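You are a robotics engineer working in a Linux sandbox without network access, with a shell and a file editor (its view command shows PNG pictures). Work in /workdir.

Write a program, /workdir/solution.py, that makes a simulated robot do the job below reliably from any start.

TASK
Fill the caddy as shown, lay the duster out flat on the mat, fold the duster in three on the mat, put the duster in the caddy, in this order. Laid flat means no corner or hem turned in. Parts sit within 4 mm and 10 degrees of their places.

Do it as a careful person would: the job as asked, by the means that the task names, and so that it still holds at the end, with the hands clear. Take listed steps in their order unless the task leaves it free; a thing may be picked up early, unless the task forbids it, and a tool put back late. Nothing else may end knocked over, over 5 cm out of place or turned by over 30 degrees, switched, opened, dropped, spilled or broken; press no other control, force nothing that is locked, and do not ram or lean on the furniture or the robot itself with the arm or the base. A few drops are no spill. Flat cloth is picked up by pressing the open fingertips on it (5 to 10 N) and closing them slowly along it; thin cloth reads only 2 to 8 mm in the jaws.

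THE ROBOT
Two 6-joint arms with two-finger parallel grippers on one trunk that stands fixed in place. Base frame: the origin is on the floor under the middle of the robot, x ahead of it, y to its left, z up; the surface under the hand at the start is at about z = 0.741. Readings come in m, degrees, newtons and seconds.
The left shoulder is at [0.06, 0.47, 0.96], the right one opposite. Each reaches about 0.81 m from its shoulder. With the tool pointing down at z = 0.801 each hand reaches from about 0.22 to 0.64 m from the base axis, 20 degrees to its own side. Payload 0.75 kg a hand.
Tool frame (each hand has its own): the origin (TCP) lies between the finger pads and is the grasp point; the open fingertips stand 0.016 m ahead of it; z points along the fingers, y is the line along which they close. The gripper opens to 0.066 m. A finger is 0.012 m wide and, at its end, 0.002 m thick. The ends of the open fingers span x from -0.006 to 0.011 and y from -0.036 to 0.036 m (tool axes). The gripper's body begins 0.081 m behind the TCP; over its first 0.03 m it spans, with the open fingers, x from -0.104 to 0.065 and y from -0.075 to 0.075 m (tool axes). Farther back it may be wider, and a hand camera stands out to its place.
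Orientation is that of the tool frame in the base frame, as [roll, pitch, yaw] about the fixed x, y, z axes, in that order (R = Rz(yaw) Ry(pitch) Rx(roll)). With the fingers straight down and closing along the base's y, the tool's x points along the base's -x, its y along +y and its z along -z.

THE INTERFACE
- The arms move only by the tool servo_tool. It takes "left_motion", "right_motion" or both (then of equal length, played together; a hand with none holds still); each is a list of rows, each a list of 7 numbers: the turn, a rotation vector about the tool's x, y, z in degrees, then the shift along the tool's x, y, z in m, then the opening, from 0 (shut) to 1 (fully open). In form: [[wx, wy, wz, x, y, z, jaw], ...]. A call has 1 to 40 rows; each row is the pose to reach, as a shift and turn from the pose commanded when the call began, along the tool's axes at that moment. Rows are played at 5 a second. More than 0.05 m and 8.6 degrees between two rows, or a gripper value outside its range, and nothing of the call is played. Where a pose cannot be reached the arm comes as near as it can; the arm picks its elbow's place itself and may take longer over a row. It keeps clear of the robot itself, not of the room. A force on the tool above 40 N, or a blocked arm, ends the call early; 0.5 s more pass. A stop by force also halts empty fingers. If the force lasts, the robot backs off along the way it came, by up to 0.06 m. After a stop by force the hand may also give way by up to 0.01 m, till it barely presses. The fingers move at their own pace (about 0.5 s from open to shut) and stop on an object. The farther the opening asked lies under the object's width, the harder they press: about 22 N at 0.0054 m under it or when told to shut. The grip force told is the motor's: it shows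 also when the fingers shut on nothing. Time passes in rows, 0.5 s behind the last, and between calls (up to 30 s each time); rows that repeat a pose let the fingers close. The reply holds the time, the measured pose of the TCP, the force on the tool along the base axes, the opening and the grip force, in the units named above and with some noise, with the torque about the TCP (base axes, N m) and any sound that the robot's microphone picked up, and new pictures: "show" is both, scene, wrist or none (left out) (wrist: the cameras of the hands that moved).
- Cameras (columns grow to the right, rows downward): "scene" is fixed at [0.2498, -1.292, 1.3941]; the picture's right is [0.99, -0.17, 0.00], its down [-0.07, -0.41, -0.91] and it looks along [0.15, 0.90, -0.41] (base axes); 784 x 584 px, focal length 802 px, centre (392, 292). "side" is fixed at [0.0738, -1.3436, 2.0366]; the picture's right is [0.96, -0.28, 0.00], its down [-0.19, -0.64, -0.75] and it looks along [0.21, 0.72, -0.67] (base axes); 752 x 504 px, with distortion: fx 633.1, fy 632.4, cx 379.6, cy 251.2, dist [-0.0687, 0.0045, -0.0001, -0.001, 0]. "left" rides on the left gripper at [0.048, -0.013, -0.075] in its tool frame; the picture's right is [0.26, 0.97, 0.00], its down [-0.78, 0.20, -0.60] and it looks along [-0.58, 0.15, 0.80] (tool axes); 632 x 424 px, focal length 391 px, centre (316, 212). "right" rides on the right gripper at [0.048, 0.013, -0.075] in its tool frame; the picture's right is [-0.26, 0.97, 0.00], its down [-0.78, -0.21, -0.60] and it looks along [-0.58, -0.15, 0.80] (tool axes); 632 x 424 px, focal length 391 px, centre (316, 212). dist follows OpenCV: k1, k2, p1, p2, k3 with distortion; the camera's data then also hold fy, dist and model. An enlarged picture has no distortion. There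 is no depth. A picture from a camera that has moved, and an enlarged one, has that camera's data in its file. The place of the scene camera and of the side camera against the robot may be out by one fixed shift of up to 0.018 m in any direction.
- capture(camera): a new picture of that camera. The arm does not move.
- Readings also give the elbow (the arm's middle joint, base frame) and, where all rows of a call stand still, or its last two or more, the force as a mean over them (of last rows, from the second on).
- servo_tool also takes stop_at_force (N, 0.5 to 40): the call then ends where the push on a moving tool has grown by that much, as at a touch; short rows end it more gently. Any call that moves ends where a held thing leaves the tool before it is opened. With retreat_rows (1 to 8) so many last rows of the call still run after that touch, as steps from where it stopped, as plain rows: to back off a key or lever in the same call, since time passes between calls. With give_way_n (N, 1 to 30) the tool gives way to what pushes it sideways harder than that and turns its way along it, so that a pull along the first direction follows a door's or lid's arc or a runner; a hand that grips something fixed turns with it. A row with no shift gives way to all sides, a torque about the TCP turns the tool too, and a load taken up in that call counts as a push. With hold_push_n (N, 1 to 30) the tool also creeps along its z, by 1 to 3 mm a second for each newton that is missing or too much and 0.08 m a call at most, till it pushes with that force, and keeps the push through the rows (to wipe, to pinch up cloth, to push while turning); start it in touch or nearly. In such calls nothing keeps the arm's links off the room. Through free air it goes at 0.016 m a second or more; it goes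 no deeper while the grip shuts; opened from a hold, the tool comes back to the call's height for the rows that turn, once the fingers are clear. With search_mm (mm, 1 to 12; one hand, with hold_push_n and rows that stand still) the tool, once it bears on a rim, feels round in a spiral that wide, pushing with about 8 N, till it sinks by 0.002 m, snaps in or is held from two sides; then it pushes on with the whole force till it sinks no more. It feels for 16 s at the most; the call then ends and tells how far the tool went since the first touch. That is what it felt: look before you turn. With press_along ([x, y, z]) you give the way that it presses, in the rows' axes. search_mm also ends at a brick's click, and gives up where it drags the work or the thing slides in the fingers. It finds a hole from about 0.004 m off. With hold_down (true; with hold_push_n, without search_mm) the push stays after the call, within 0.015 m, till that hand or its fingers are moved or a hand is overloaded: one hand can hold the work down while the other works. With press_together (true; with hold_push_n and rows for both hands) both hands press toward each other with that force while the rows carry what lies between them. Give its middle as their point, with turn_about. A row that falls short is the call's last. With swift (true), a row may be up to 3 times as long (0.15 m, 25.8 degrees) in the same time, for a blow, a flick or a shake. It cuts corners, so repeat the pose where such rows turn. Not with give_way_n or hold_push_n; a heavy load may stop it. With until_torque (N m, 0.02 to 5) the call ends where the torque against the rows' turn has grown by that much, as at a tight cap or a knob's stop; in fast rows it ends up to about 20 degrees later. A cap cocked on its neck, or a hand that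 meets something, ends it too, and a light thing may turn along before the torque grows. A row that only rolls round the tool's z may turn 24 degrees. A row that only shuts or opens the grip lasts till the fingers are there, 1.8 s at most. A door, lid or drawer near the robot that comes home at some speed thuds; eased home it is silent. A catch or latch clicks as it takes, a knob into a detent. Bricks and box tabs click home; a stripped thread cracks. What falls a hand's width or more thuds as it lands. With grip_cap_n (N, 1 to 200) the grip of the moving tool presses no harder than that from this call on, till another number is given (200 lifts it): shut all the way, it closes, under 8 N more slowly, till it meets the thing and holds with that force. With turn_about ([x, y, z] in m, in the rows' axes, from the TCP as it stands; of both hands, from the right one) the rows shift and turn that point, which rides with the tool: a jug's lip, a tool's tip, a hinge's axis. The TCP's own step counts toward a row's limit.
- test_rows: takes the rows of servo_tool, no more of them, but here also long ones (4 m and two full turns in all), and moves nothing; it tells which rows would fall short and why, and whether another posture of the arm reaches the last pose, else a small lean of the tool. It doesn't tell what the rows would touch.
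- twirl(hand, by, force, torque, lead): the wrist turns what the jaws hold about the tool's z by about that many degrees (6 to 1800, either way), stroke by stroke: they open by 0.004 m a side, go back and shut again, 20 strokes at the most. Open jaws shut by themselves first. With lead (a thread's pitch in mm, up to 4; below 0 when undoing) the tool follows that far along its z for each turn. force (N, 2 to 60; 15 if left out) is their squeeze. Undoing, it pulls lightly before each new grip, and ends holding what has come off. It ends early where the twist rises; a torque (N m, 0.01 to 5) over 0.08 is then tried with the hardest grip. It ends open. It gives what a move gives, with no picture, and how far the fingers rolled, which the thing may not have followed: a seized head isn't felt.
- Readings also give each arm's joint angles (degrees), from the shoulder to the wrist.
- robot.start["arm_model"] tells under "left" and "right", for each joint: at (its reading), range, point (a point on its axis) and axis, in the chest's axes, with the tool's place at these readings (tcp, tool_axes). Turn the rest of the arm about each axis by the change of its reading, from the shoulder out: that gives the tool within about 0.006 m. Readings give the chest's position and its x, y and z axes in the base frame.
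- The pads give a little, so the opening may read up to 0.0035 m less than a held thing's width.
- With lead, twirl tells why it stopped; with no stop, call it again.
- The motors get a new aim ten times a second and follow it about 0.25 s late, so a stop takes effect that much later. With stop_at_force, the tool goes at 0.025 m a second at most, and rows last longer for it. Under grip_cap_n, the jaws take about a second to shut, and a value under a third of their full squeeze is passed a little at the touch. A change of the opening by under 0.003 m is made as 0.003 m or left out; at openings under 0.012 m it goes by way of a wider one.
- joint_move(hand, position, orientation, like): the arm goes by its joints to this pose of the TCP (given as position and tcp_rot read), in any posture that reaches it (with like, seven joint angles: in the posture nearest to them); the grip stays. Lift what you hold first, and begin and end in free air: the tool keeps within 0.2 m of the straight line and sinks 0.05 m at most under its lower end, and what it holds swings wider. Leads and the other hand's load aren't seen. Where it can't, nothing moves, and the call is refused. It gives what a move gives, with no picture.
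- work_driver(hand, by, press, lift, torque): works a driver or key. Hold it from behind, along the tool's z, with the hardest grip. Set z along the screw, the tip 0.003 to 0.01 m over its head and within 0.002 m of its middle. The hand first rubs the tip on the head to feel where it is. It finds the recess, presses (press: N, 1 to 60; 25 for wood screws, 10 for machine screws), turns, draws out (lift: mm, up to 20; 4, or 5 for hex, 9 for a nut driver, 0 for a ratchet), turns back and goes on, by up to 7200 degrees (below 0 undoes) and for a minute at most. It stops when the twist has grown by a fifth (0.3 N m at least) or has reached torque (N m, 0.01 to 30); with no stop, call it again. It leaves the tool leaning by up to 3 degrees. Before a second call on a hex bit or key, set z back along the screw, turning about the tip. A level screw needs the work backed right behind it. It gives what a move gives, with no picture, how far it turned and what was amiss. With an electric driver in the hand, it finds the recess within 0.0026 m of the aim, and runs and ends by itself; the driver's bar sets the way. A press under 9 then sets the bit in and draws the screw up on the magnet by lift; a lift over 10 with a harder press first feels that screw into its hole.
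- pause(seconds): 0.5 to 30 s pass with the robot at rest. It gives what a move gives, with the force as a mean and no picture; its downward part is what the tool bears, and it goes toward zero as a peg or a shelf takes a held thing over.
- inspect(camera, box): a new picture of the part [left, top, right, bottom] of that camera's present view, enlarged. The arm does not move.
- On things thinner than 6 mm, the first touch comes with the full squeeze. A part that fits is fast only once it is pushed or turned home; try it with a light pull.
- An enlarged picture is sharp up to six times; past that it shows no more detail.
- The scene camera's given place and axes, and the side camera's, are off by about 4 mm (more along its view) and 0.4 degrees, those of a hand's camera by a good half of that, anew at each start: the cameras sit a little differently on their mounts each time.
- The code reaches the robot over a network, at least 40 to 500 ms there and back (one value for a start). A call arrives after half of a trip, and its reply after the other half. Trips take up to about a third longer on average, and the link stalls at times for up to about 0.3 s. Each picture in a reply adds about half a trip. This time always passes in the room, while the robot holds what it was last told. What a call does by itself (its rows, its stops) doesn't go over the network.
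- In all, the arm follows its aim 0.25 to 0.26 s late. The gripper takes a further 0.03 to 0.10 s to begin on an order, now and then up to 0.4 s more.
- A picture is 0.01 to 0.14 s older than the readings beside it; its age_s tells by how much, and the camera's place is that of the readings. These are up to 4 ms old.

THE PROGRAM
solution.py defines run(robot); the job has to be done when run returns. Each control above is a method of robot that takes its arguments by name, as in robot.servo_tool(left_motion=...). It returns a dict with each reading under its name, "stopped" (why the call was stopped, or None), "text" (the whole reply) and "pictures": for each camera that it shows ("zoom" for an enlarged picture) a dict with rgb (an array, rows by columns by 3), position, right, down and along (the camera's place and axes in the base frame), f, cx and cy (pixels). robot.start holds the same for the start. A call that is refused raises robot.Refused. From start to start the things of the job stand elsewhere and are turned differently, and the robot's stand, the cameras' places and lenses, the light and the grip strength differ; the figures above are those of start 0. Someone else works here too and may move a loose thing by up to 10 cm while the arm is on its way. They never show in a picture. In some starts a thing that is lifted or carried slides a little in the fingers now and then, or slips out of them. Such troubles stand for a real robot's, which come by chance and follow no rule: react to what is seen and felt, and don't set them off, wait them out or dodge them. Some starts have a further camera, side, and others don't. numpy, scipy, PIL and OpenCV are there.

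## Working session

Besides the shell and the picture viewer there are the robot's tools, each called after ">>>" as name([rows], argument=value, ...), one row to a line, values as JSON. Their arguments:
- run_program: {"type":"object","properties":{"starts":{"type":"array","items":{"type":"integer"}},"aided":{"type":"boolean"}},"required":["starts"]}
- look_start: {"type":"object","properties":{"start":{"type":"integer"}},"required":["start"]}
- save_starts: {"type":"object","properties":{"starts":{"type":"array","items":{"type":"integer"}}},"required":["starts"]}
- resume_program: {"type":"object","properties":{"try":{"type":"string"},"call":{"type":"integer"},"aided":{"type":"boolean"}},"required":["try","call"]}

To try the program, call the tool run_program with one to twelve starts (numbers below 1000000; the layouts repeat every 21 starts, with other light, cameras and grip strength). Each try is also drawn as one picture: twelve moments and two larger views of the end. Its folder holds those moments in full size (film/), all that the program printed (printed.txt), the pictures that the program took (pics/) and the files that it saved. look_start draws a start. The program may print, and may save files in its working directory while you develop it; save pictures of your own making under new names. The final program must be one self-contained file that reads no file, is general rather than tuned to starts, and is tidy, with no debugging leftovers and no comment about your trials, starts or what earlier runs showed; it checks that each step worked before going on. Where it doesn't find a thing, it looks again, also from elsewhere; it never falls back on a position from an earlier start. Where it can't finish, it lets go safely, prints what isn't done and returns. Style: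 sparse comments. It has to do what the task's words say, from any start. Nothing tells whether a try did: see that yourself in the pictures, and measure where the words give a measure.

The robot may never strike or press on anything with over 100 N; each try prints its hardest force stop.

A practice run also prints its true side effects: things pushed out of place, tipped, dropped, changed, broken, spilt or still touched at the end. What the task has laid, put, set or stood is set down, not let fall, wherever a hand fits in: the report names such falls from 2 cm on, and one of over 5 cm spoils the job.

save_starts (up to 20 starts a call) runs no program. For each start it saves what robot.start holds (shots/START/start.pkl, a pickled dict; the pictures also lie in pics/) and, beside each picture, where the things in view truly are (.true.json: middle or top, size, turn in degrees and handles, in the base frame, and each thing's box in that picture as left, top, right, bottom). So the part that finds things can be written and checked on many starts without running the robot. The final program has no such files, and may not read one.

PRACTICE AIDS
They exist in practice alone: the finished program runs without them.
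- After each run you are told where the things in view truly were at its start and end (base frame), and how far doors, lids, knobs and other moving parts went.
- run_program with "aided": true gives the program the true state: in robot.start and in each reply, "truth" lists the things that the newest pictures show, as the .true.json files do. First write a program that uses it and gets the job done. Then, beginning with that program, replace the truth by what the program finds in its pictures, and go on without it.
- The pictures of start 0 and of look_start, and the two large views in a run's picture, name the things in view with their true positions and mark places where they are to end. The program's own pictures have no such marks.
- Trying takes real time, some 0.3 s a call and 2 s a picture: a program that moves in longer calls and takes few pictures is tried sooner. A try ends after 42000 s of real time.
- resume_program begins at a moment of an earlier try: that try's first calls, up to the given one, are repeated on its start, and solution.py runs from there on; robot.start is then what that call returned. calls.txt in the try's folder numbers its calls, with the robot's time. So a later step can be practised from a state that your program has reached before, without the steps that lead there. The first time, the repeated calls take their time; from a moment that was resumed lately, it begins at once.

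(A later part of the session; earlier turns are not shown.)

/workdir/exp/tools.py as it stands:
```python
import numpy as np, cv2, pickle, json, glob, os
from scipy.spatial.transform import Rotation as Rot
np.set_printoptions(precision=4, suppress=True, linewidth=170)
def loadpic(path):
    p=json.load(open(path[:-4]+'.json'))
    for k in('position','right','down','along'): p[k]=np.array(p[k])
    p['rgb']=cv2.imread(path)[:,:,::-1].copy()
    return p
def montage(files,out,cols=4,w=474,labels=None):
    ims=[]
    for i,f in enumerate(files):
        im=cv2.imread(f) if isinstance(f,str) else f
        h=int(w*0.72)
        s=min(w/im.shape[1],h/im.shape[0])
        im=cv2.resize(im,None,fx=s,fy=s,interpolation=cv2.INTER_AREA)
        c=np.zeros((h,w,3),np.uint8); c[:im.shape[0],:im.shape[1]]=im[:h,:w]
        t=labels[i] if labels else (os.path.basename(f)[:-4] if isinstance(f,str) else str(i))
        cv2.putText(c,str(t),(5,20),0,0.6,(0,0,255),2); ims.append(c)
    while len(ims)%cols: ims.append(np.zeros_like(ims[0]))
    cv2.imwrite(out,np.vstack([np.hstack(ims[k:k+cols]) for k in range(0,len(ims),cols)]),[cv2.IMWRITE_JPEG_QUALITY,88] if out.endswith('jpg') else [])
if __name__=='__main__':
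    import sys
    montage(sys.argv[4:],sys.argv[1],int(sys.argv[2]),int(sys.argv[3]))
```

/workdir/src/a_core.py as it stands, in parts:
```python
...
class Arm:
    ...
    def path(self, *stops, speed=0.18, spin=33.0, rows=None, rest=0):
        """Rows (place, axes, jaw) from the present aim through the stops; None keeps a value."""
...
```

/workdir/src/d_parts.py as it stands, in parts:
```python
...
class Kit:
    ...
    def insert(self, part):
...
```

View /tmp/m0.png

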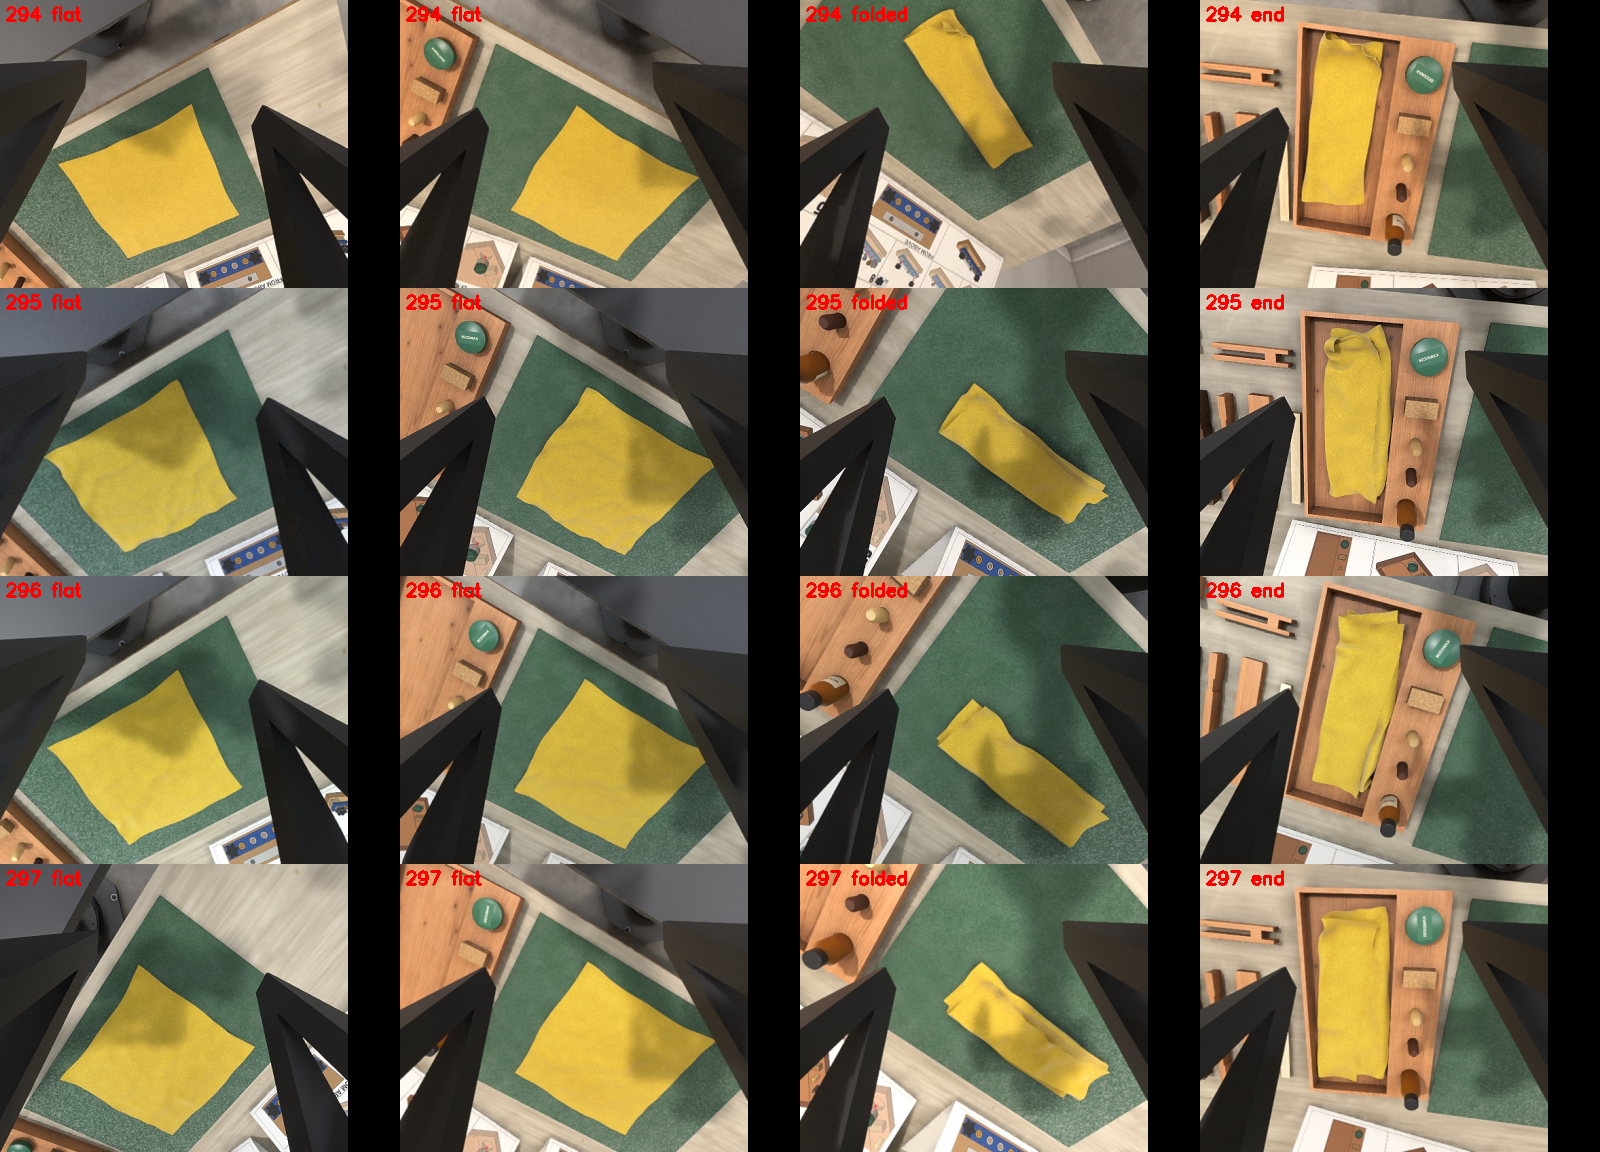

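View /tmp/m4.png

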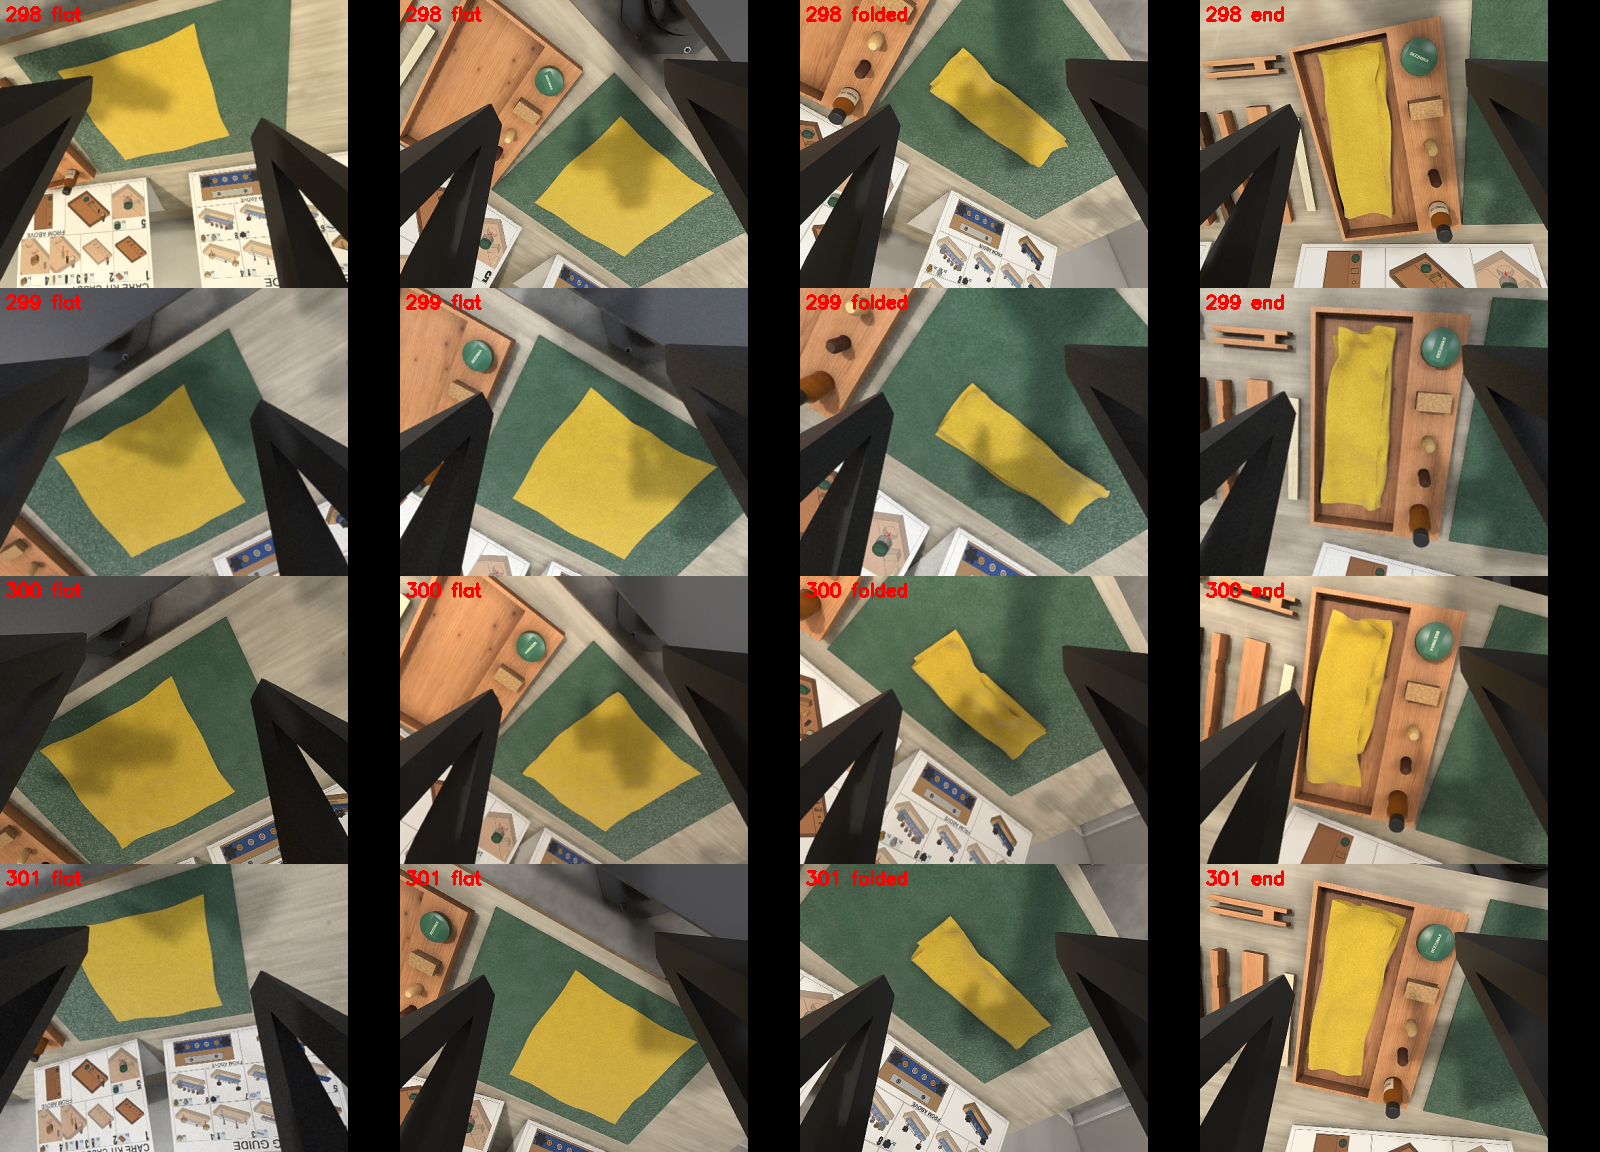

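View /tmp/m8.png

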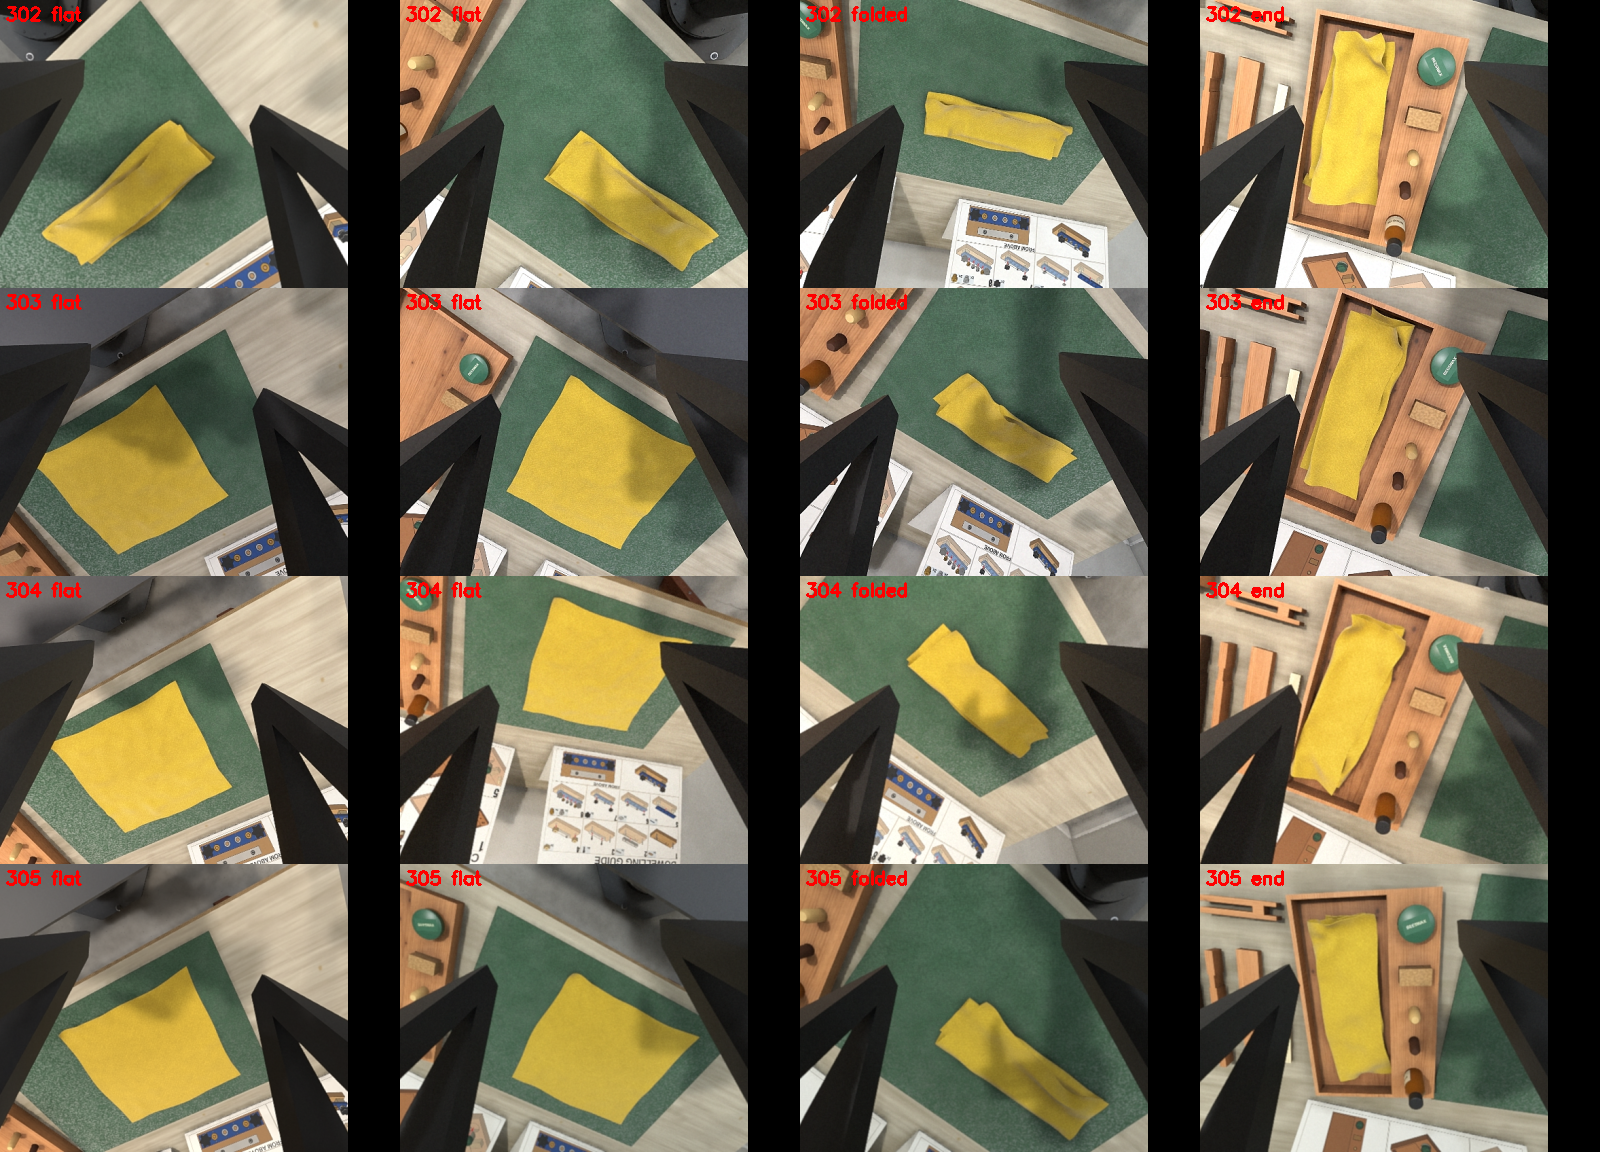

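```bash
cd /workdir; cmp solution.py final_050.py && echo same; wc -l solution.py; cat exp/stages.py; ls runs/050_start302 runs/050_start302/pics | head -150; cat runs/050_start302/printed.txt; echo ----; cat runs/050_start305/printed.txt; ls runs/050_start305/pics | tail -40
```

```text
same
2014 solution.py
"""stages.py RUN first last : flat (both hands), folded and end picture of each try"""
import sys,glob,cv2,json; sys.path.insert(0,'/workdir/exp')
from tools import montage
ims=[];lab=[]
for d in sorted(glob.glob(f'/workdir/runs/{sys.argv[1]}_start*'))[int(sys.argv[2]):int(sys.argv[3])]:
    fs=sorted(f for f in glob.glob(d+'/pics/*.png') if 'left' in f or 'right' in f)
    z=[json.load(open(f[:-3]+'json')) for f in fs]
    z=[(j.get('position') or j.get('pos'))[2] for j in z]
    pairs=[i for i in range(len(fs)-1) if 'left.png' in fs[i] and 'right.png' in fs[i+1] and z[i]>0.98 and z[i+1]>0.98]
    for f,n in ((fs[pairs[-2]],'flat'),(fs[pairs[-2]+1],'flat'),(fs[pairs[-1]+1],'folded'),(fs[-1],'end')):
        ims.append(cv2.imread(f)[:, 60:572]); lab.append(d.split('start')[1]+' '+n)
montage(ims,'/tmp/m%s.png'%sys.argv[2],4,400,lab)
runs/050_start302:
calls.txt
film
film.png
pics
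printed.txt
solution.py

runs/050_start302/pics:
000_left.json
000_left.png
000_right.json
000_right.png
000_scene.json
000_scene.png
000_side.json
000_side.png
002_left.json
002_left.png
003_right.json
003_right.png
006_left.json
006_left.png
007_right.json
007_right.png
009_left.json
009_left.png
010_right.json
010_right.png
013_left.json
013_left.png
014_right.json
014_right.png
016_left.json
016_left.png
017_right.json
017_right.png
020_left.json
020_left.png
021_right.json
021_right.png
024_left.json
024_left.png
026_left.json
026_left.png
032_left.json
032_left.png
042_right.json
042_right.png
044_right.json
044_right.png
051_right.json
051_right.png
055_right.json
055_right.png
072_right.json
072_right.png
075_left.json
075_left.png
078_left.json
078_left.png
088_left.json
088_left.png
098_right.json
098_right.png
100_right.json
100_right.png
107_right.json
107_right.png
110_right.json
110_right.png
131_right.json
131_right.png
133_left.json
133_left.png
136_left.json
136_left.png
145_left.json
145_left.png
154_right.json
154_right.png
157_right.json
157_right.png
162_right.json
162_right.png
165_right.json
165_right.png
185_right.json
185_right.png
187_left.json
187_left.png
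191_left.json
191_left.png
199_left.json
199_left.png
209_right.json
209_right.png
211_right.json
211_right.png
215_right.json
215_right.png
218_right.json
218_right.png
236_right.json
236_right.png
238_left.json
238_left.png
241_left.json
241_left.png
250_left.json
250_left.png
259_right.json
259_right.png
261_right.json
261_right.png
267_right.json
267_right.png
269_right.json
269_right.png
272_left.json
272_left.png
274_left.json
274_left.png
276_right.json
276_right.png
278_right.json
278_right.png
284_right.json
284_right.png
288_right.json
288_right.png
309_right.json
309_right.png
311_right.json
311_right.png
313_left.json
313_left.png
321_left.json
321_left.png
322_right.json
322_right.png
330_left.json
330_left.png
331_right.json
331_right.png
333_left.json
333_left.png
334_right.json
334_right.png
349_left.json
the beeswax tin is not where it was
the folded duster is not where it was
done
----
done
271_right.json
271_right.png
274_right.json
274_right.png
295_right.json
295_right.png
297_left.json
297_left.png
299_left.json
299_left.png
311_left.json
311_left.png
312_right.json
312_right.png
323_left.json
323_left.png
324_right.json
324_right.png
335_left.json
335_left.png
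336_right.json
336_right.png
338_left.json
338_left.png
339_right.json
339_right.png
350_left.json
350_left.png
365_left.json
365_left.png
366_right.json
366_right.png
368_right.json
368_right.png
370_right.json
370_right.png
382_right.json
382_right.png
397_right.json
397_right.png
```

```bash
cd /workdir; ls runs/050_start302/pics/*.png | tail -26; cat > /tmp/c.py <<'E'
import sys,glob,cv2,json; sys.path.insert(0,'/workdir/exp')
from tools import montage
for s,lo in ((302,320),(305,320)):
    fs=sorted(f for f in glob.glob(f'/workdir/runs/050_start{s}/pics/*.png') if ('left' in f or 'right' in f) and int(f.split('/')[-1][:3])>=lo)
    montage([cv2.imread(f) for f in fs],f'/tmp/k{s}.png',4,480,[f.split('/')[-1] for f in fs])
E
python /tmp/c.py
```

```text
runs/050_start302/pics/276_right.png
runs/050_start302/pics/278_right.png
runs/050_start302/pics/284_right.png
runs/050_start302/pics/288_right.png
runs/050_start302/pics/309_right.png
runs/050_start302/pics/311_right.png
runs/050_start302/pics/313_left.png
runs/050_start302/pics/321_left.png
runs/050_start302/pics/322_right.png
runs/050_start302/pics/330_left.png
runs/050_start302/pics/331_right.png
runs/050_start302/pics/333_left.png
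runs/050_start302/pics/334_right.png
runs/050_start302/pics/349_left.png
runs/050_start302/pics/350_right.png
runs/050_start302/pics/352_right.png
runs/050_start302/pics/355_right.png
runs/050_start302/pics/366_right.png
runs/050_start302/pics/379_right.png
runs/050_start302/pics/383_left.png
runs/050_start302/pics/384_right.png
runs/050_start302/pics/386_right.png
runs/050_start302/pics/388_right.png
runs/050_start302/pics/400_right.png
runs/050_start302/pics/410_right.png
runs/050_start302/pics/426_right.png
```

View /tmp/k302.png

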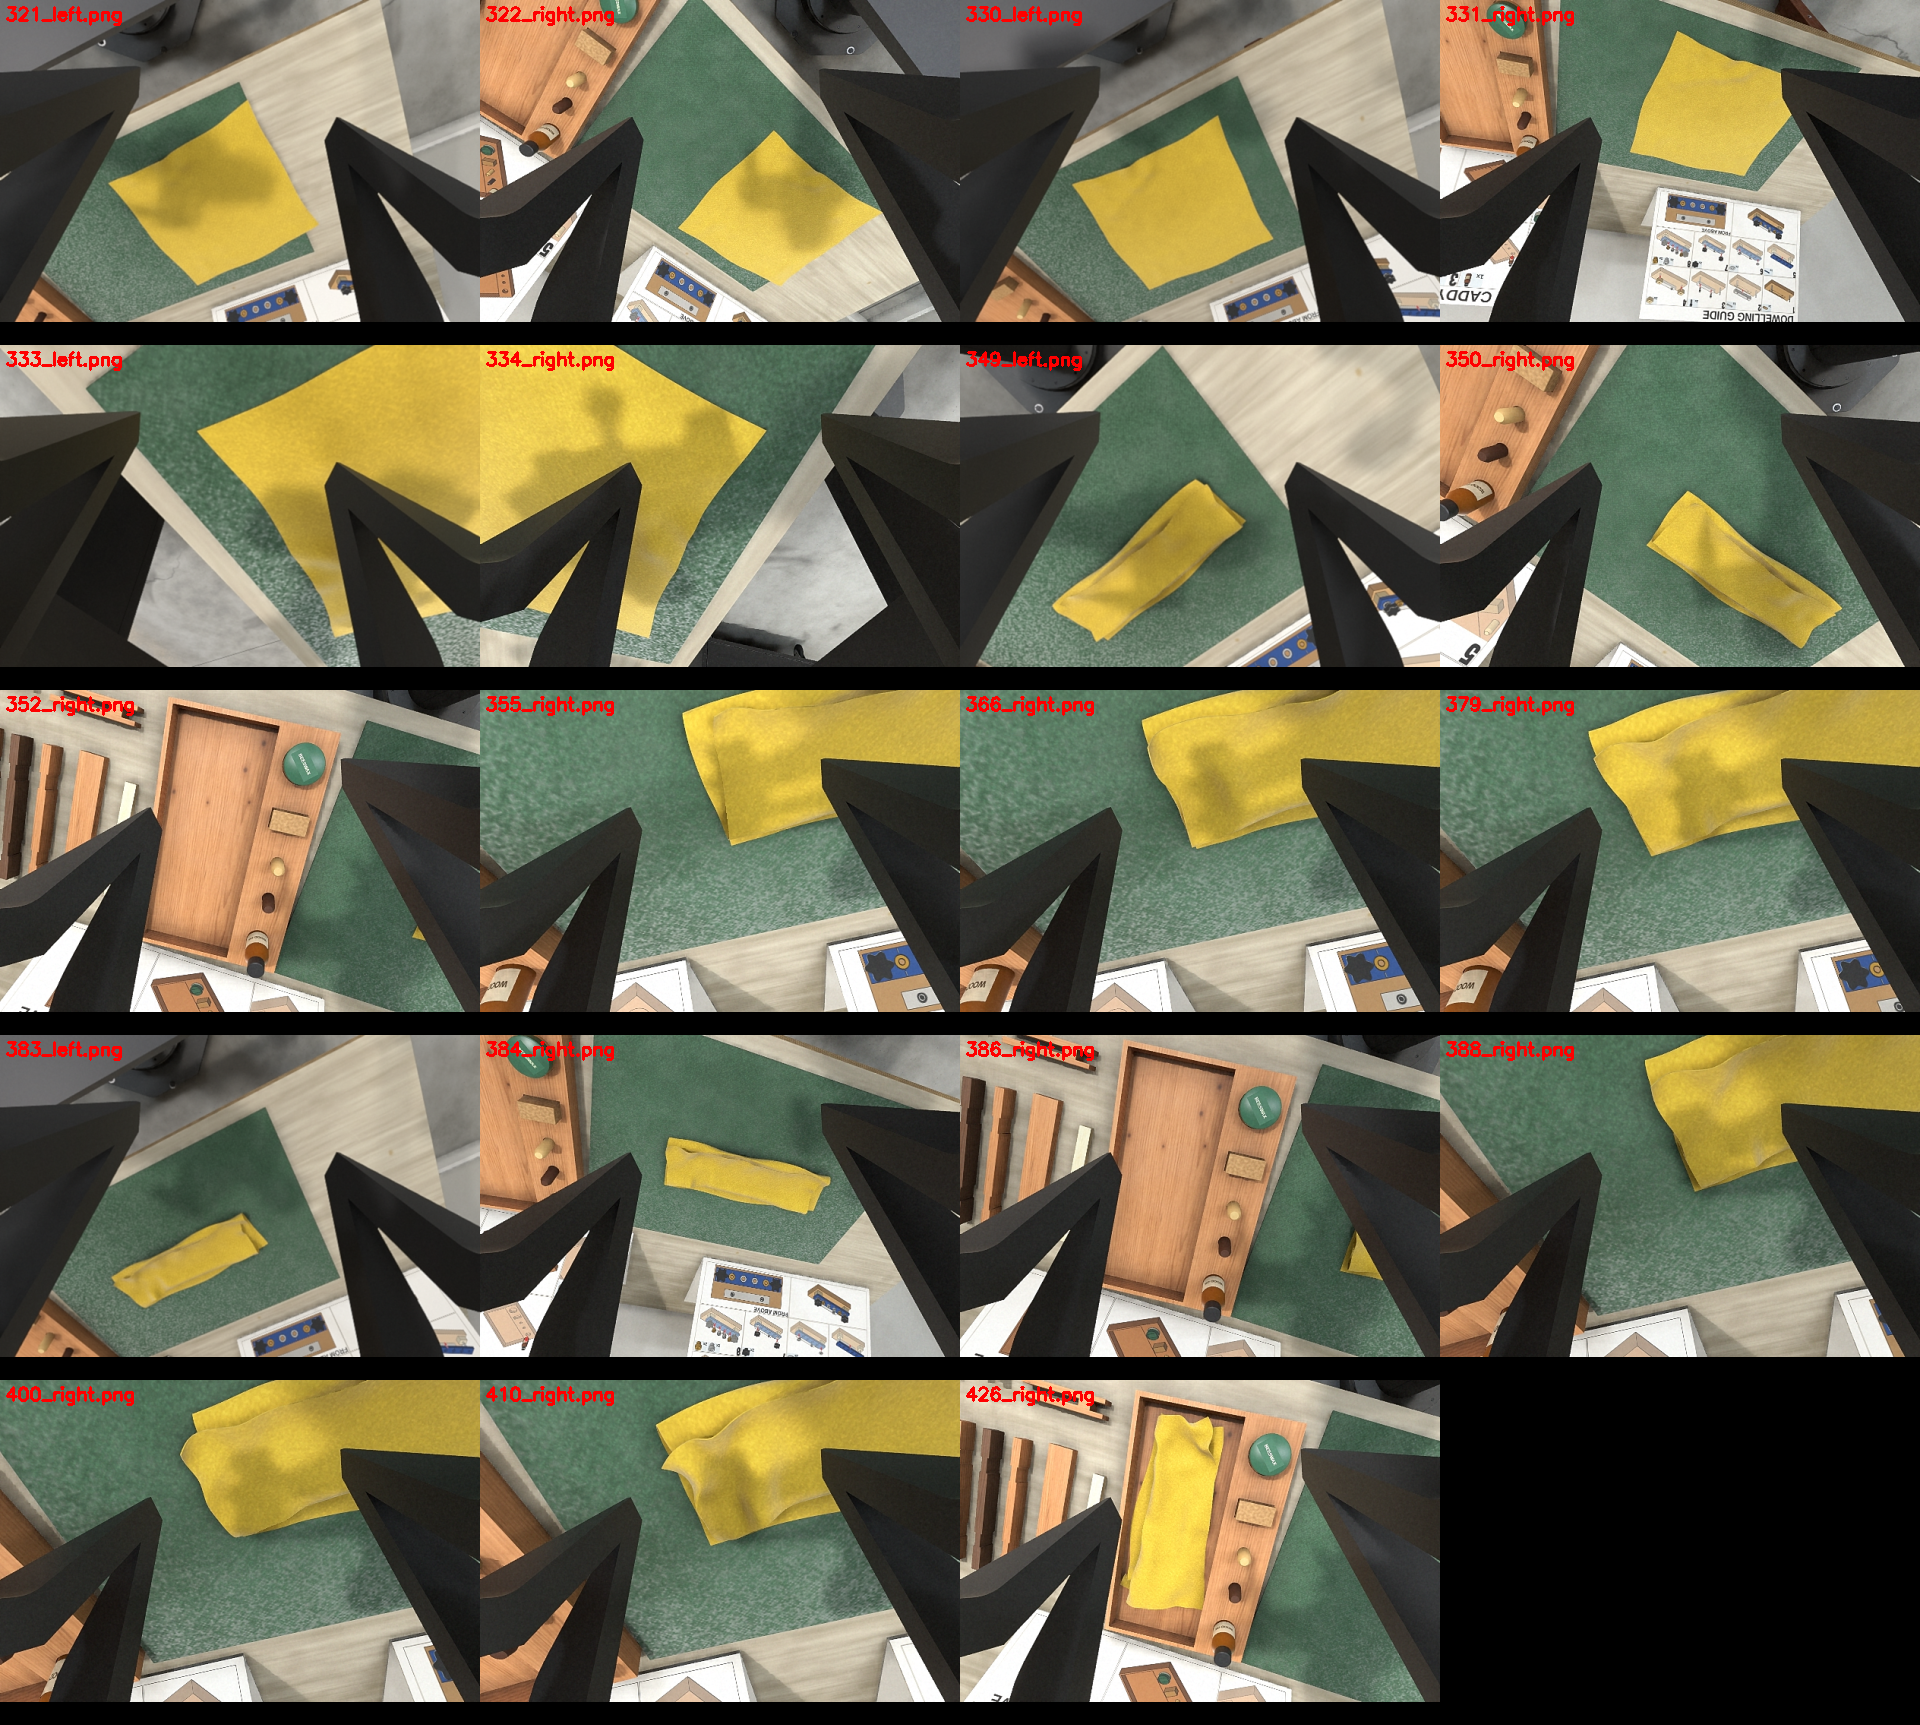

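View /tmp/k305.png

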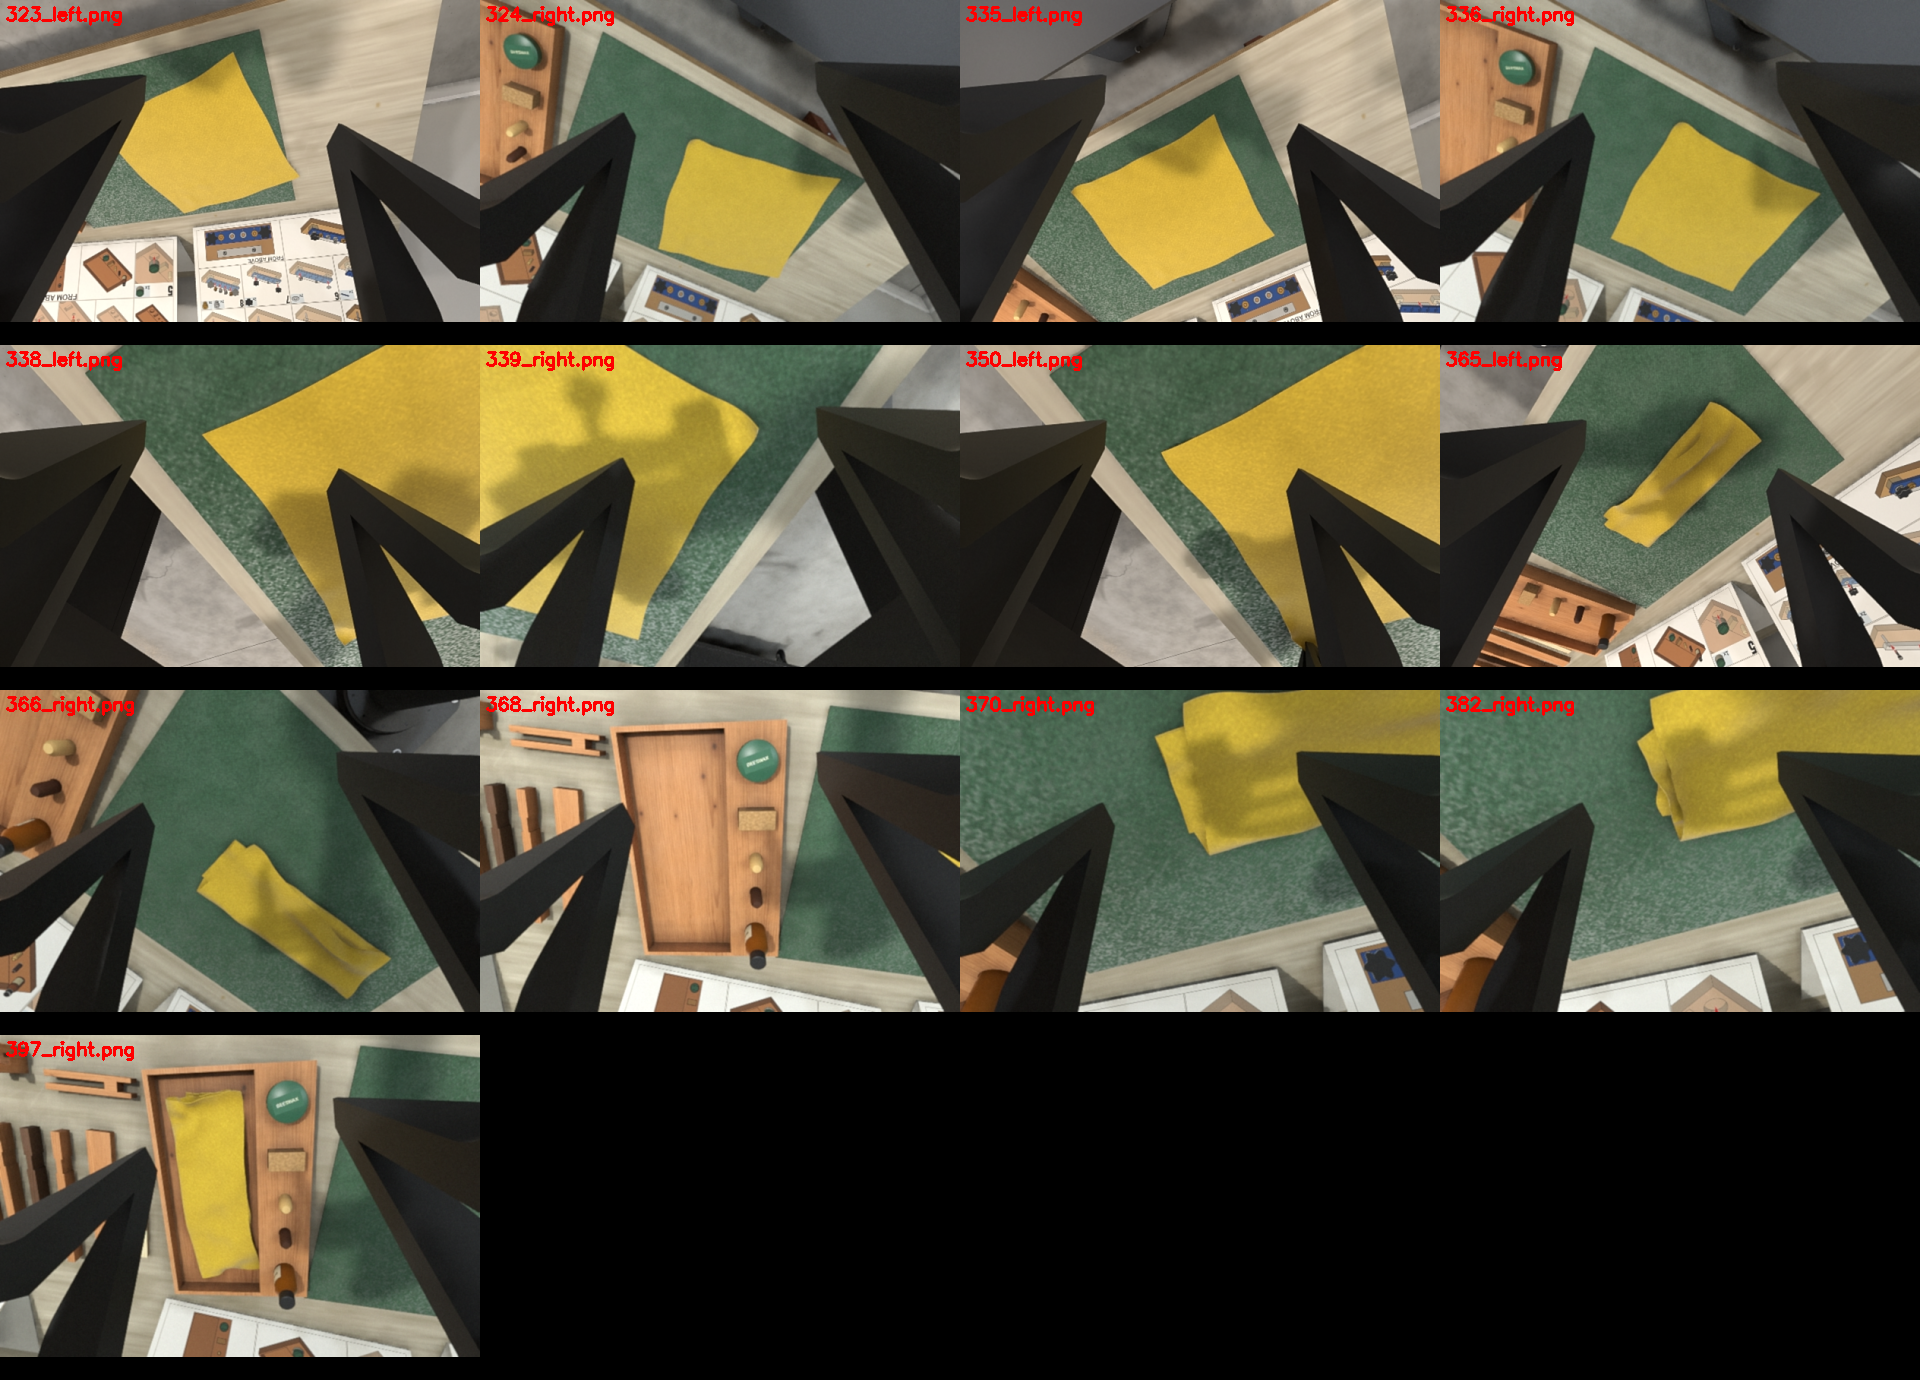

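```bash
cd /workdir; cat > /tmp/c.py <<'E'
import sys,glob,cv2,json; sys.path.insert(0,'/workdir/exp')
from tools import montage
d='/workdir/runs/050_start305/pics/'
ims=[cv2.imread(d+'339_right.png')[20:200,240:420], cv2.imread(d+'336_right.png')[130:230,270:370], cv2.imread(d+'335_left.png')[200:300,110:210]]
ims=[cv2.resize(i,(600,600),interpolation=cv2.INTER_CUBIC) for i in ims]
fs=sorted(f for f in glob.glob('/workdir/runs/050_start300/pics/*.png') if 'left' in f or 'right' in f)
print(fs[-8:])
e=cv2.imread(fs[-1]); ims.append(cv2.resize(e[0:424,100:524],(600,600),interpolation=cv2.INTER_CUBIC))
e=cv2.imread(d+'397_right.png'); ims.append(cv2.resize(e[0:424,100:524],(600,600),interpolation=cv2.INTER_CUBIC))
montage(ims,'/tmp/z.png',3,600,['305 close','305 R','305 L','300 end','305 end'])
E
python /tmp/c.py; ls -ld --time-style=full-iso runs/049_start282 runs/049_start293 runs/050_start294 runs/050_start305 final_049.py final_050.py; ls runs/050_start300/film
```

```text
['/workdir/runs/050_start300/pics/360_right.png', '/workdir/runs/050_start300/pics/368_left.png', '/workdir/runs/050_start300/pics/385_left.png', '/workdir/runs/050_start300/pics/386_right.png', '/workdir/runs/050_start300/pics/388_right.png', '/workdir/runs/050_start300/pics/391_right.png', '/workdir/runs/050_start300/pics/403_right.png', '/workdir/runs/050_start300/pics/417_right.png']
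-rw-r--r-- 1 agent agent 101234 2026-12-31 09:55:28.202732685 +0000 final_049.py
-rw-r--r-- 1 agent agent 101413 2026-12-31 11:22:41.409400269 +0000 final_050.py
drwxr-xr-x 4 agent agent   4096 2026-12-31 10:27:52.740269592 +0000 runs/049_start282
drwxr-xr-x 4 agent agent   4096 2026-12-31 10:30:14.716276379 +0000 runs/049_start293
drwxr-xr-x 4 agent agent   4096 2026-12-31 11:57:01.440525293 +0000 runs/050_start294
drwxr-xr-x 4 agent agent   4096 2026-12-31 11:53:52.808516275 +0000 runs/050_start305
00_0s.png
01_37s.png
02_70s.png
03_95s.png
04_119s.png
05_148s.png
06_198s.png
07_247s.png
08_309s.png
09_386s.png
10_505s.png
11_620s.png
```

View /tmp/z.png

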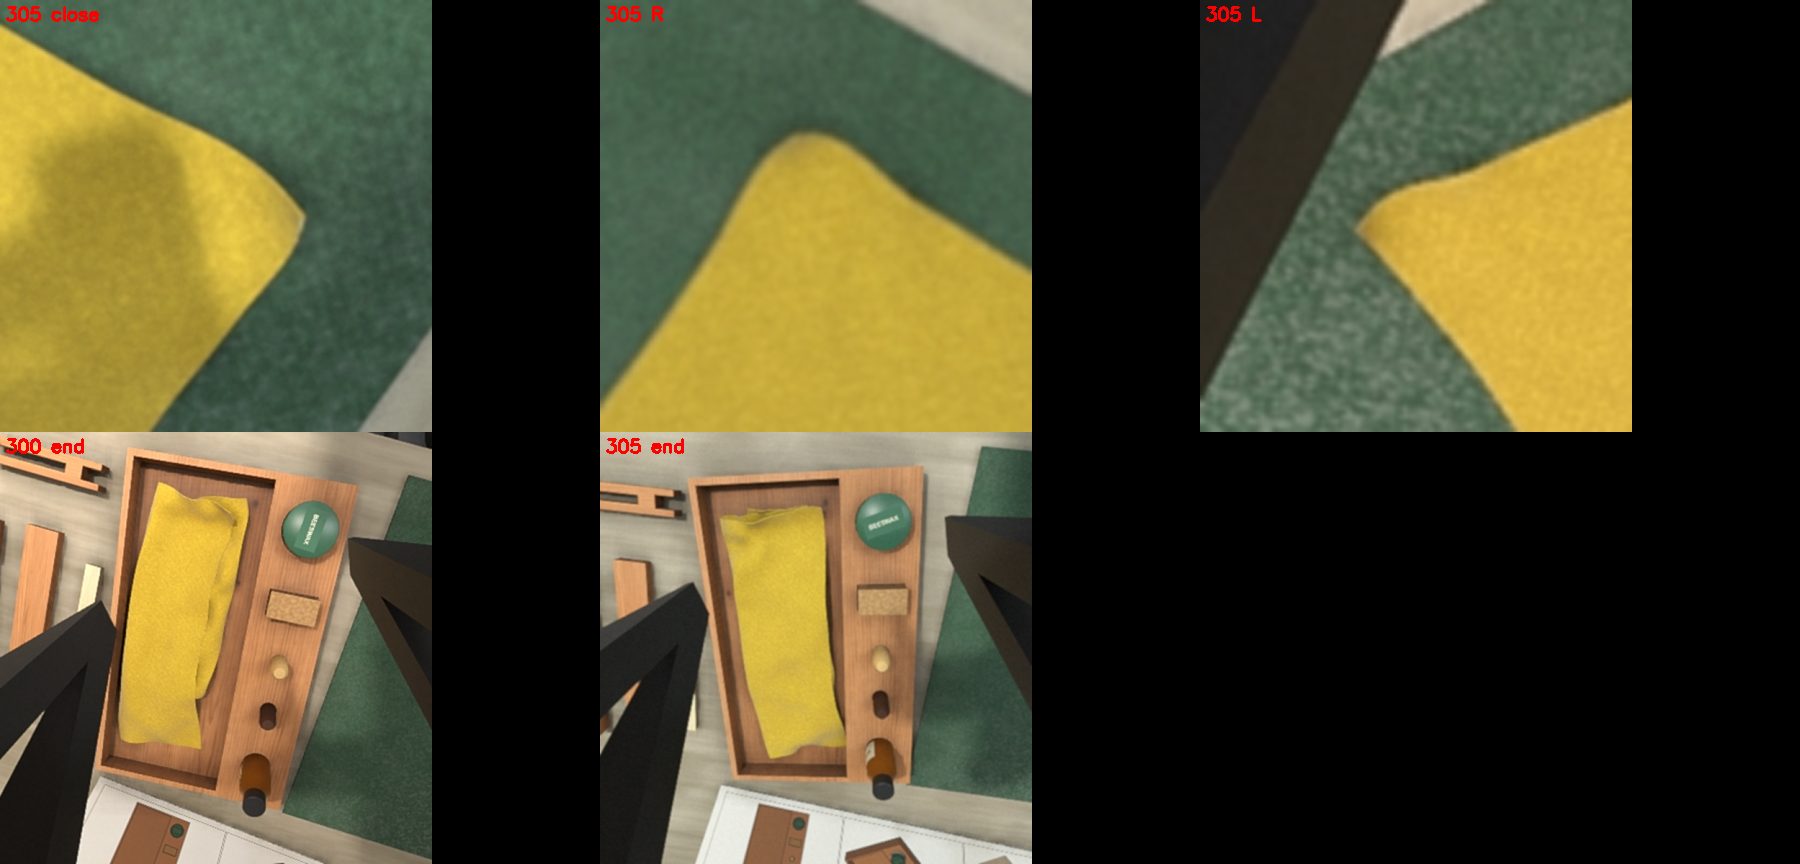

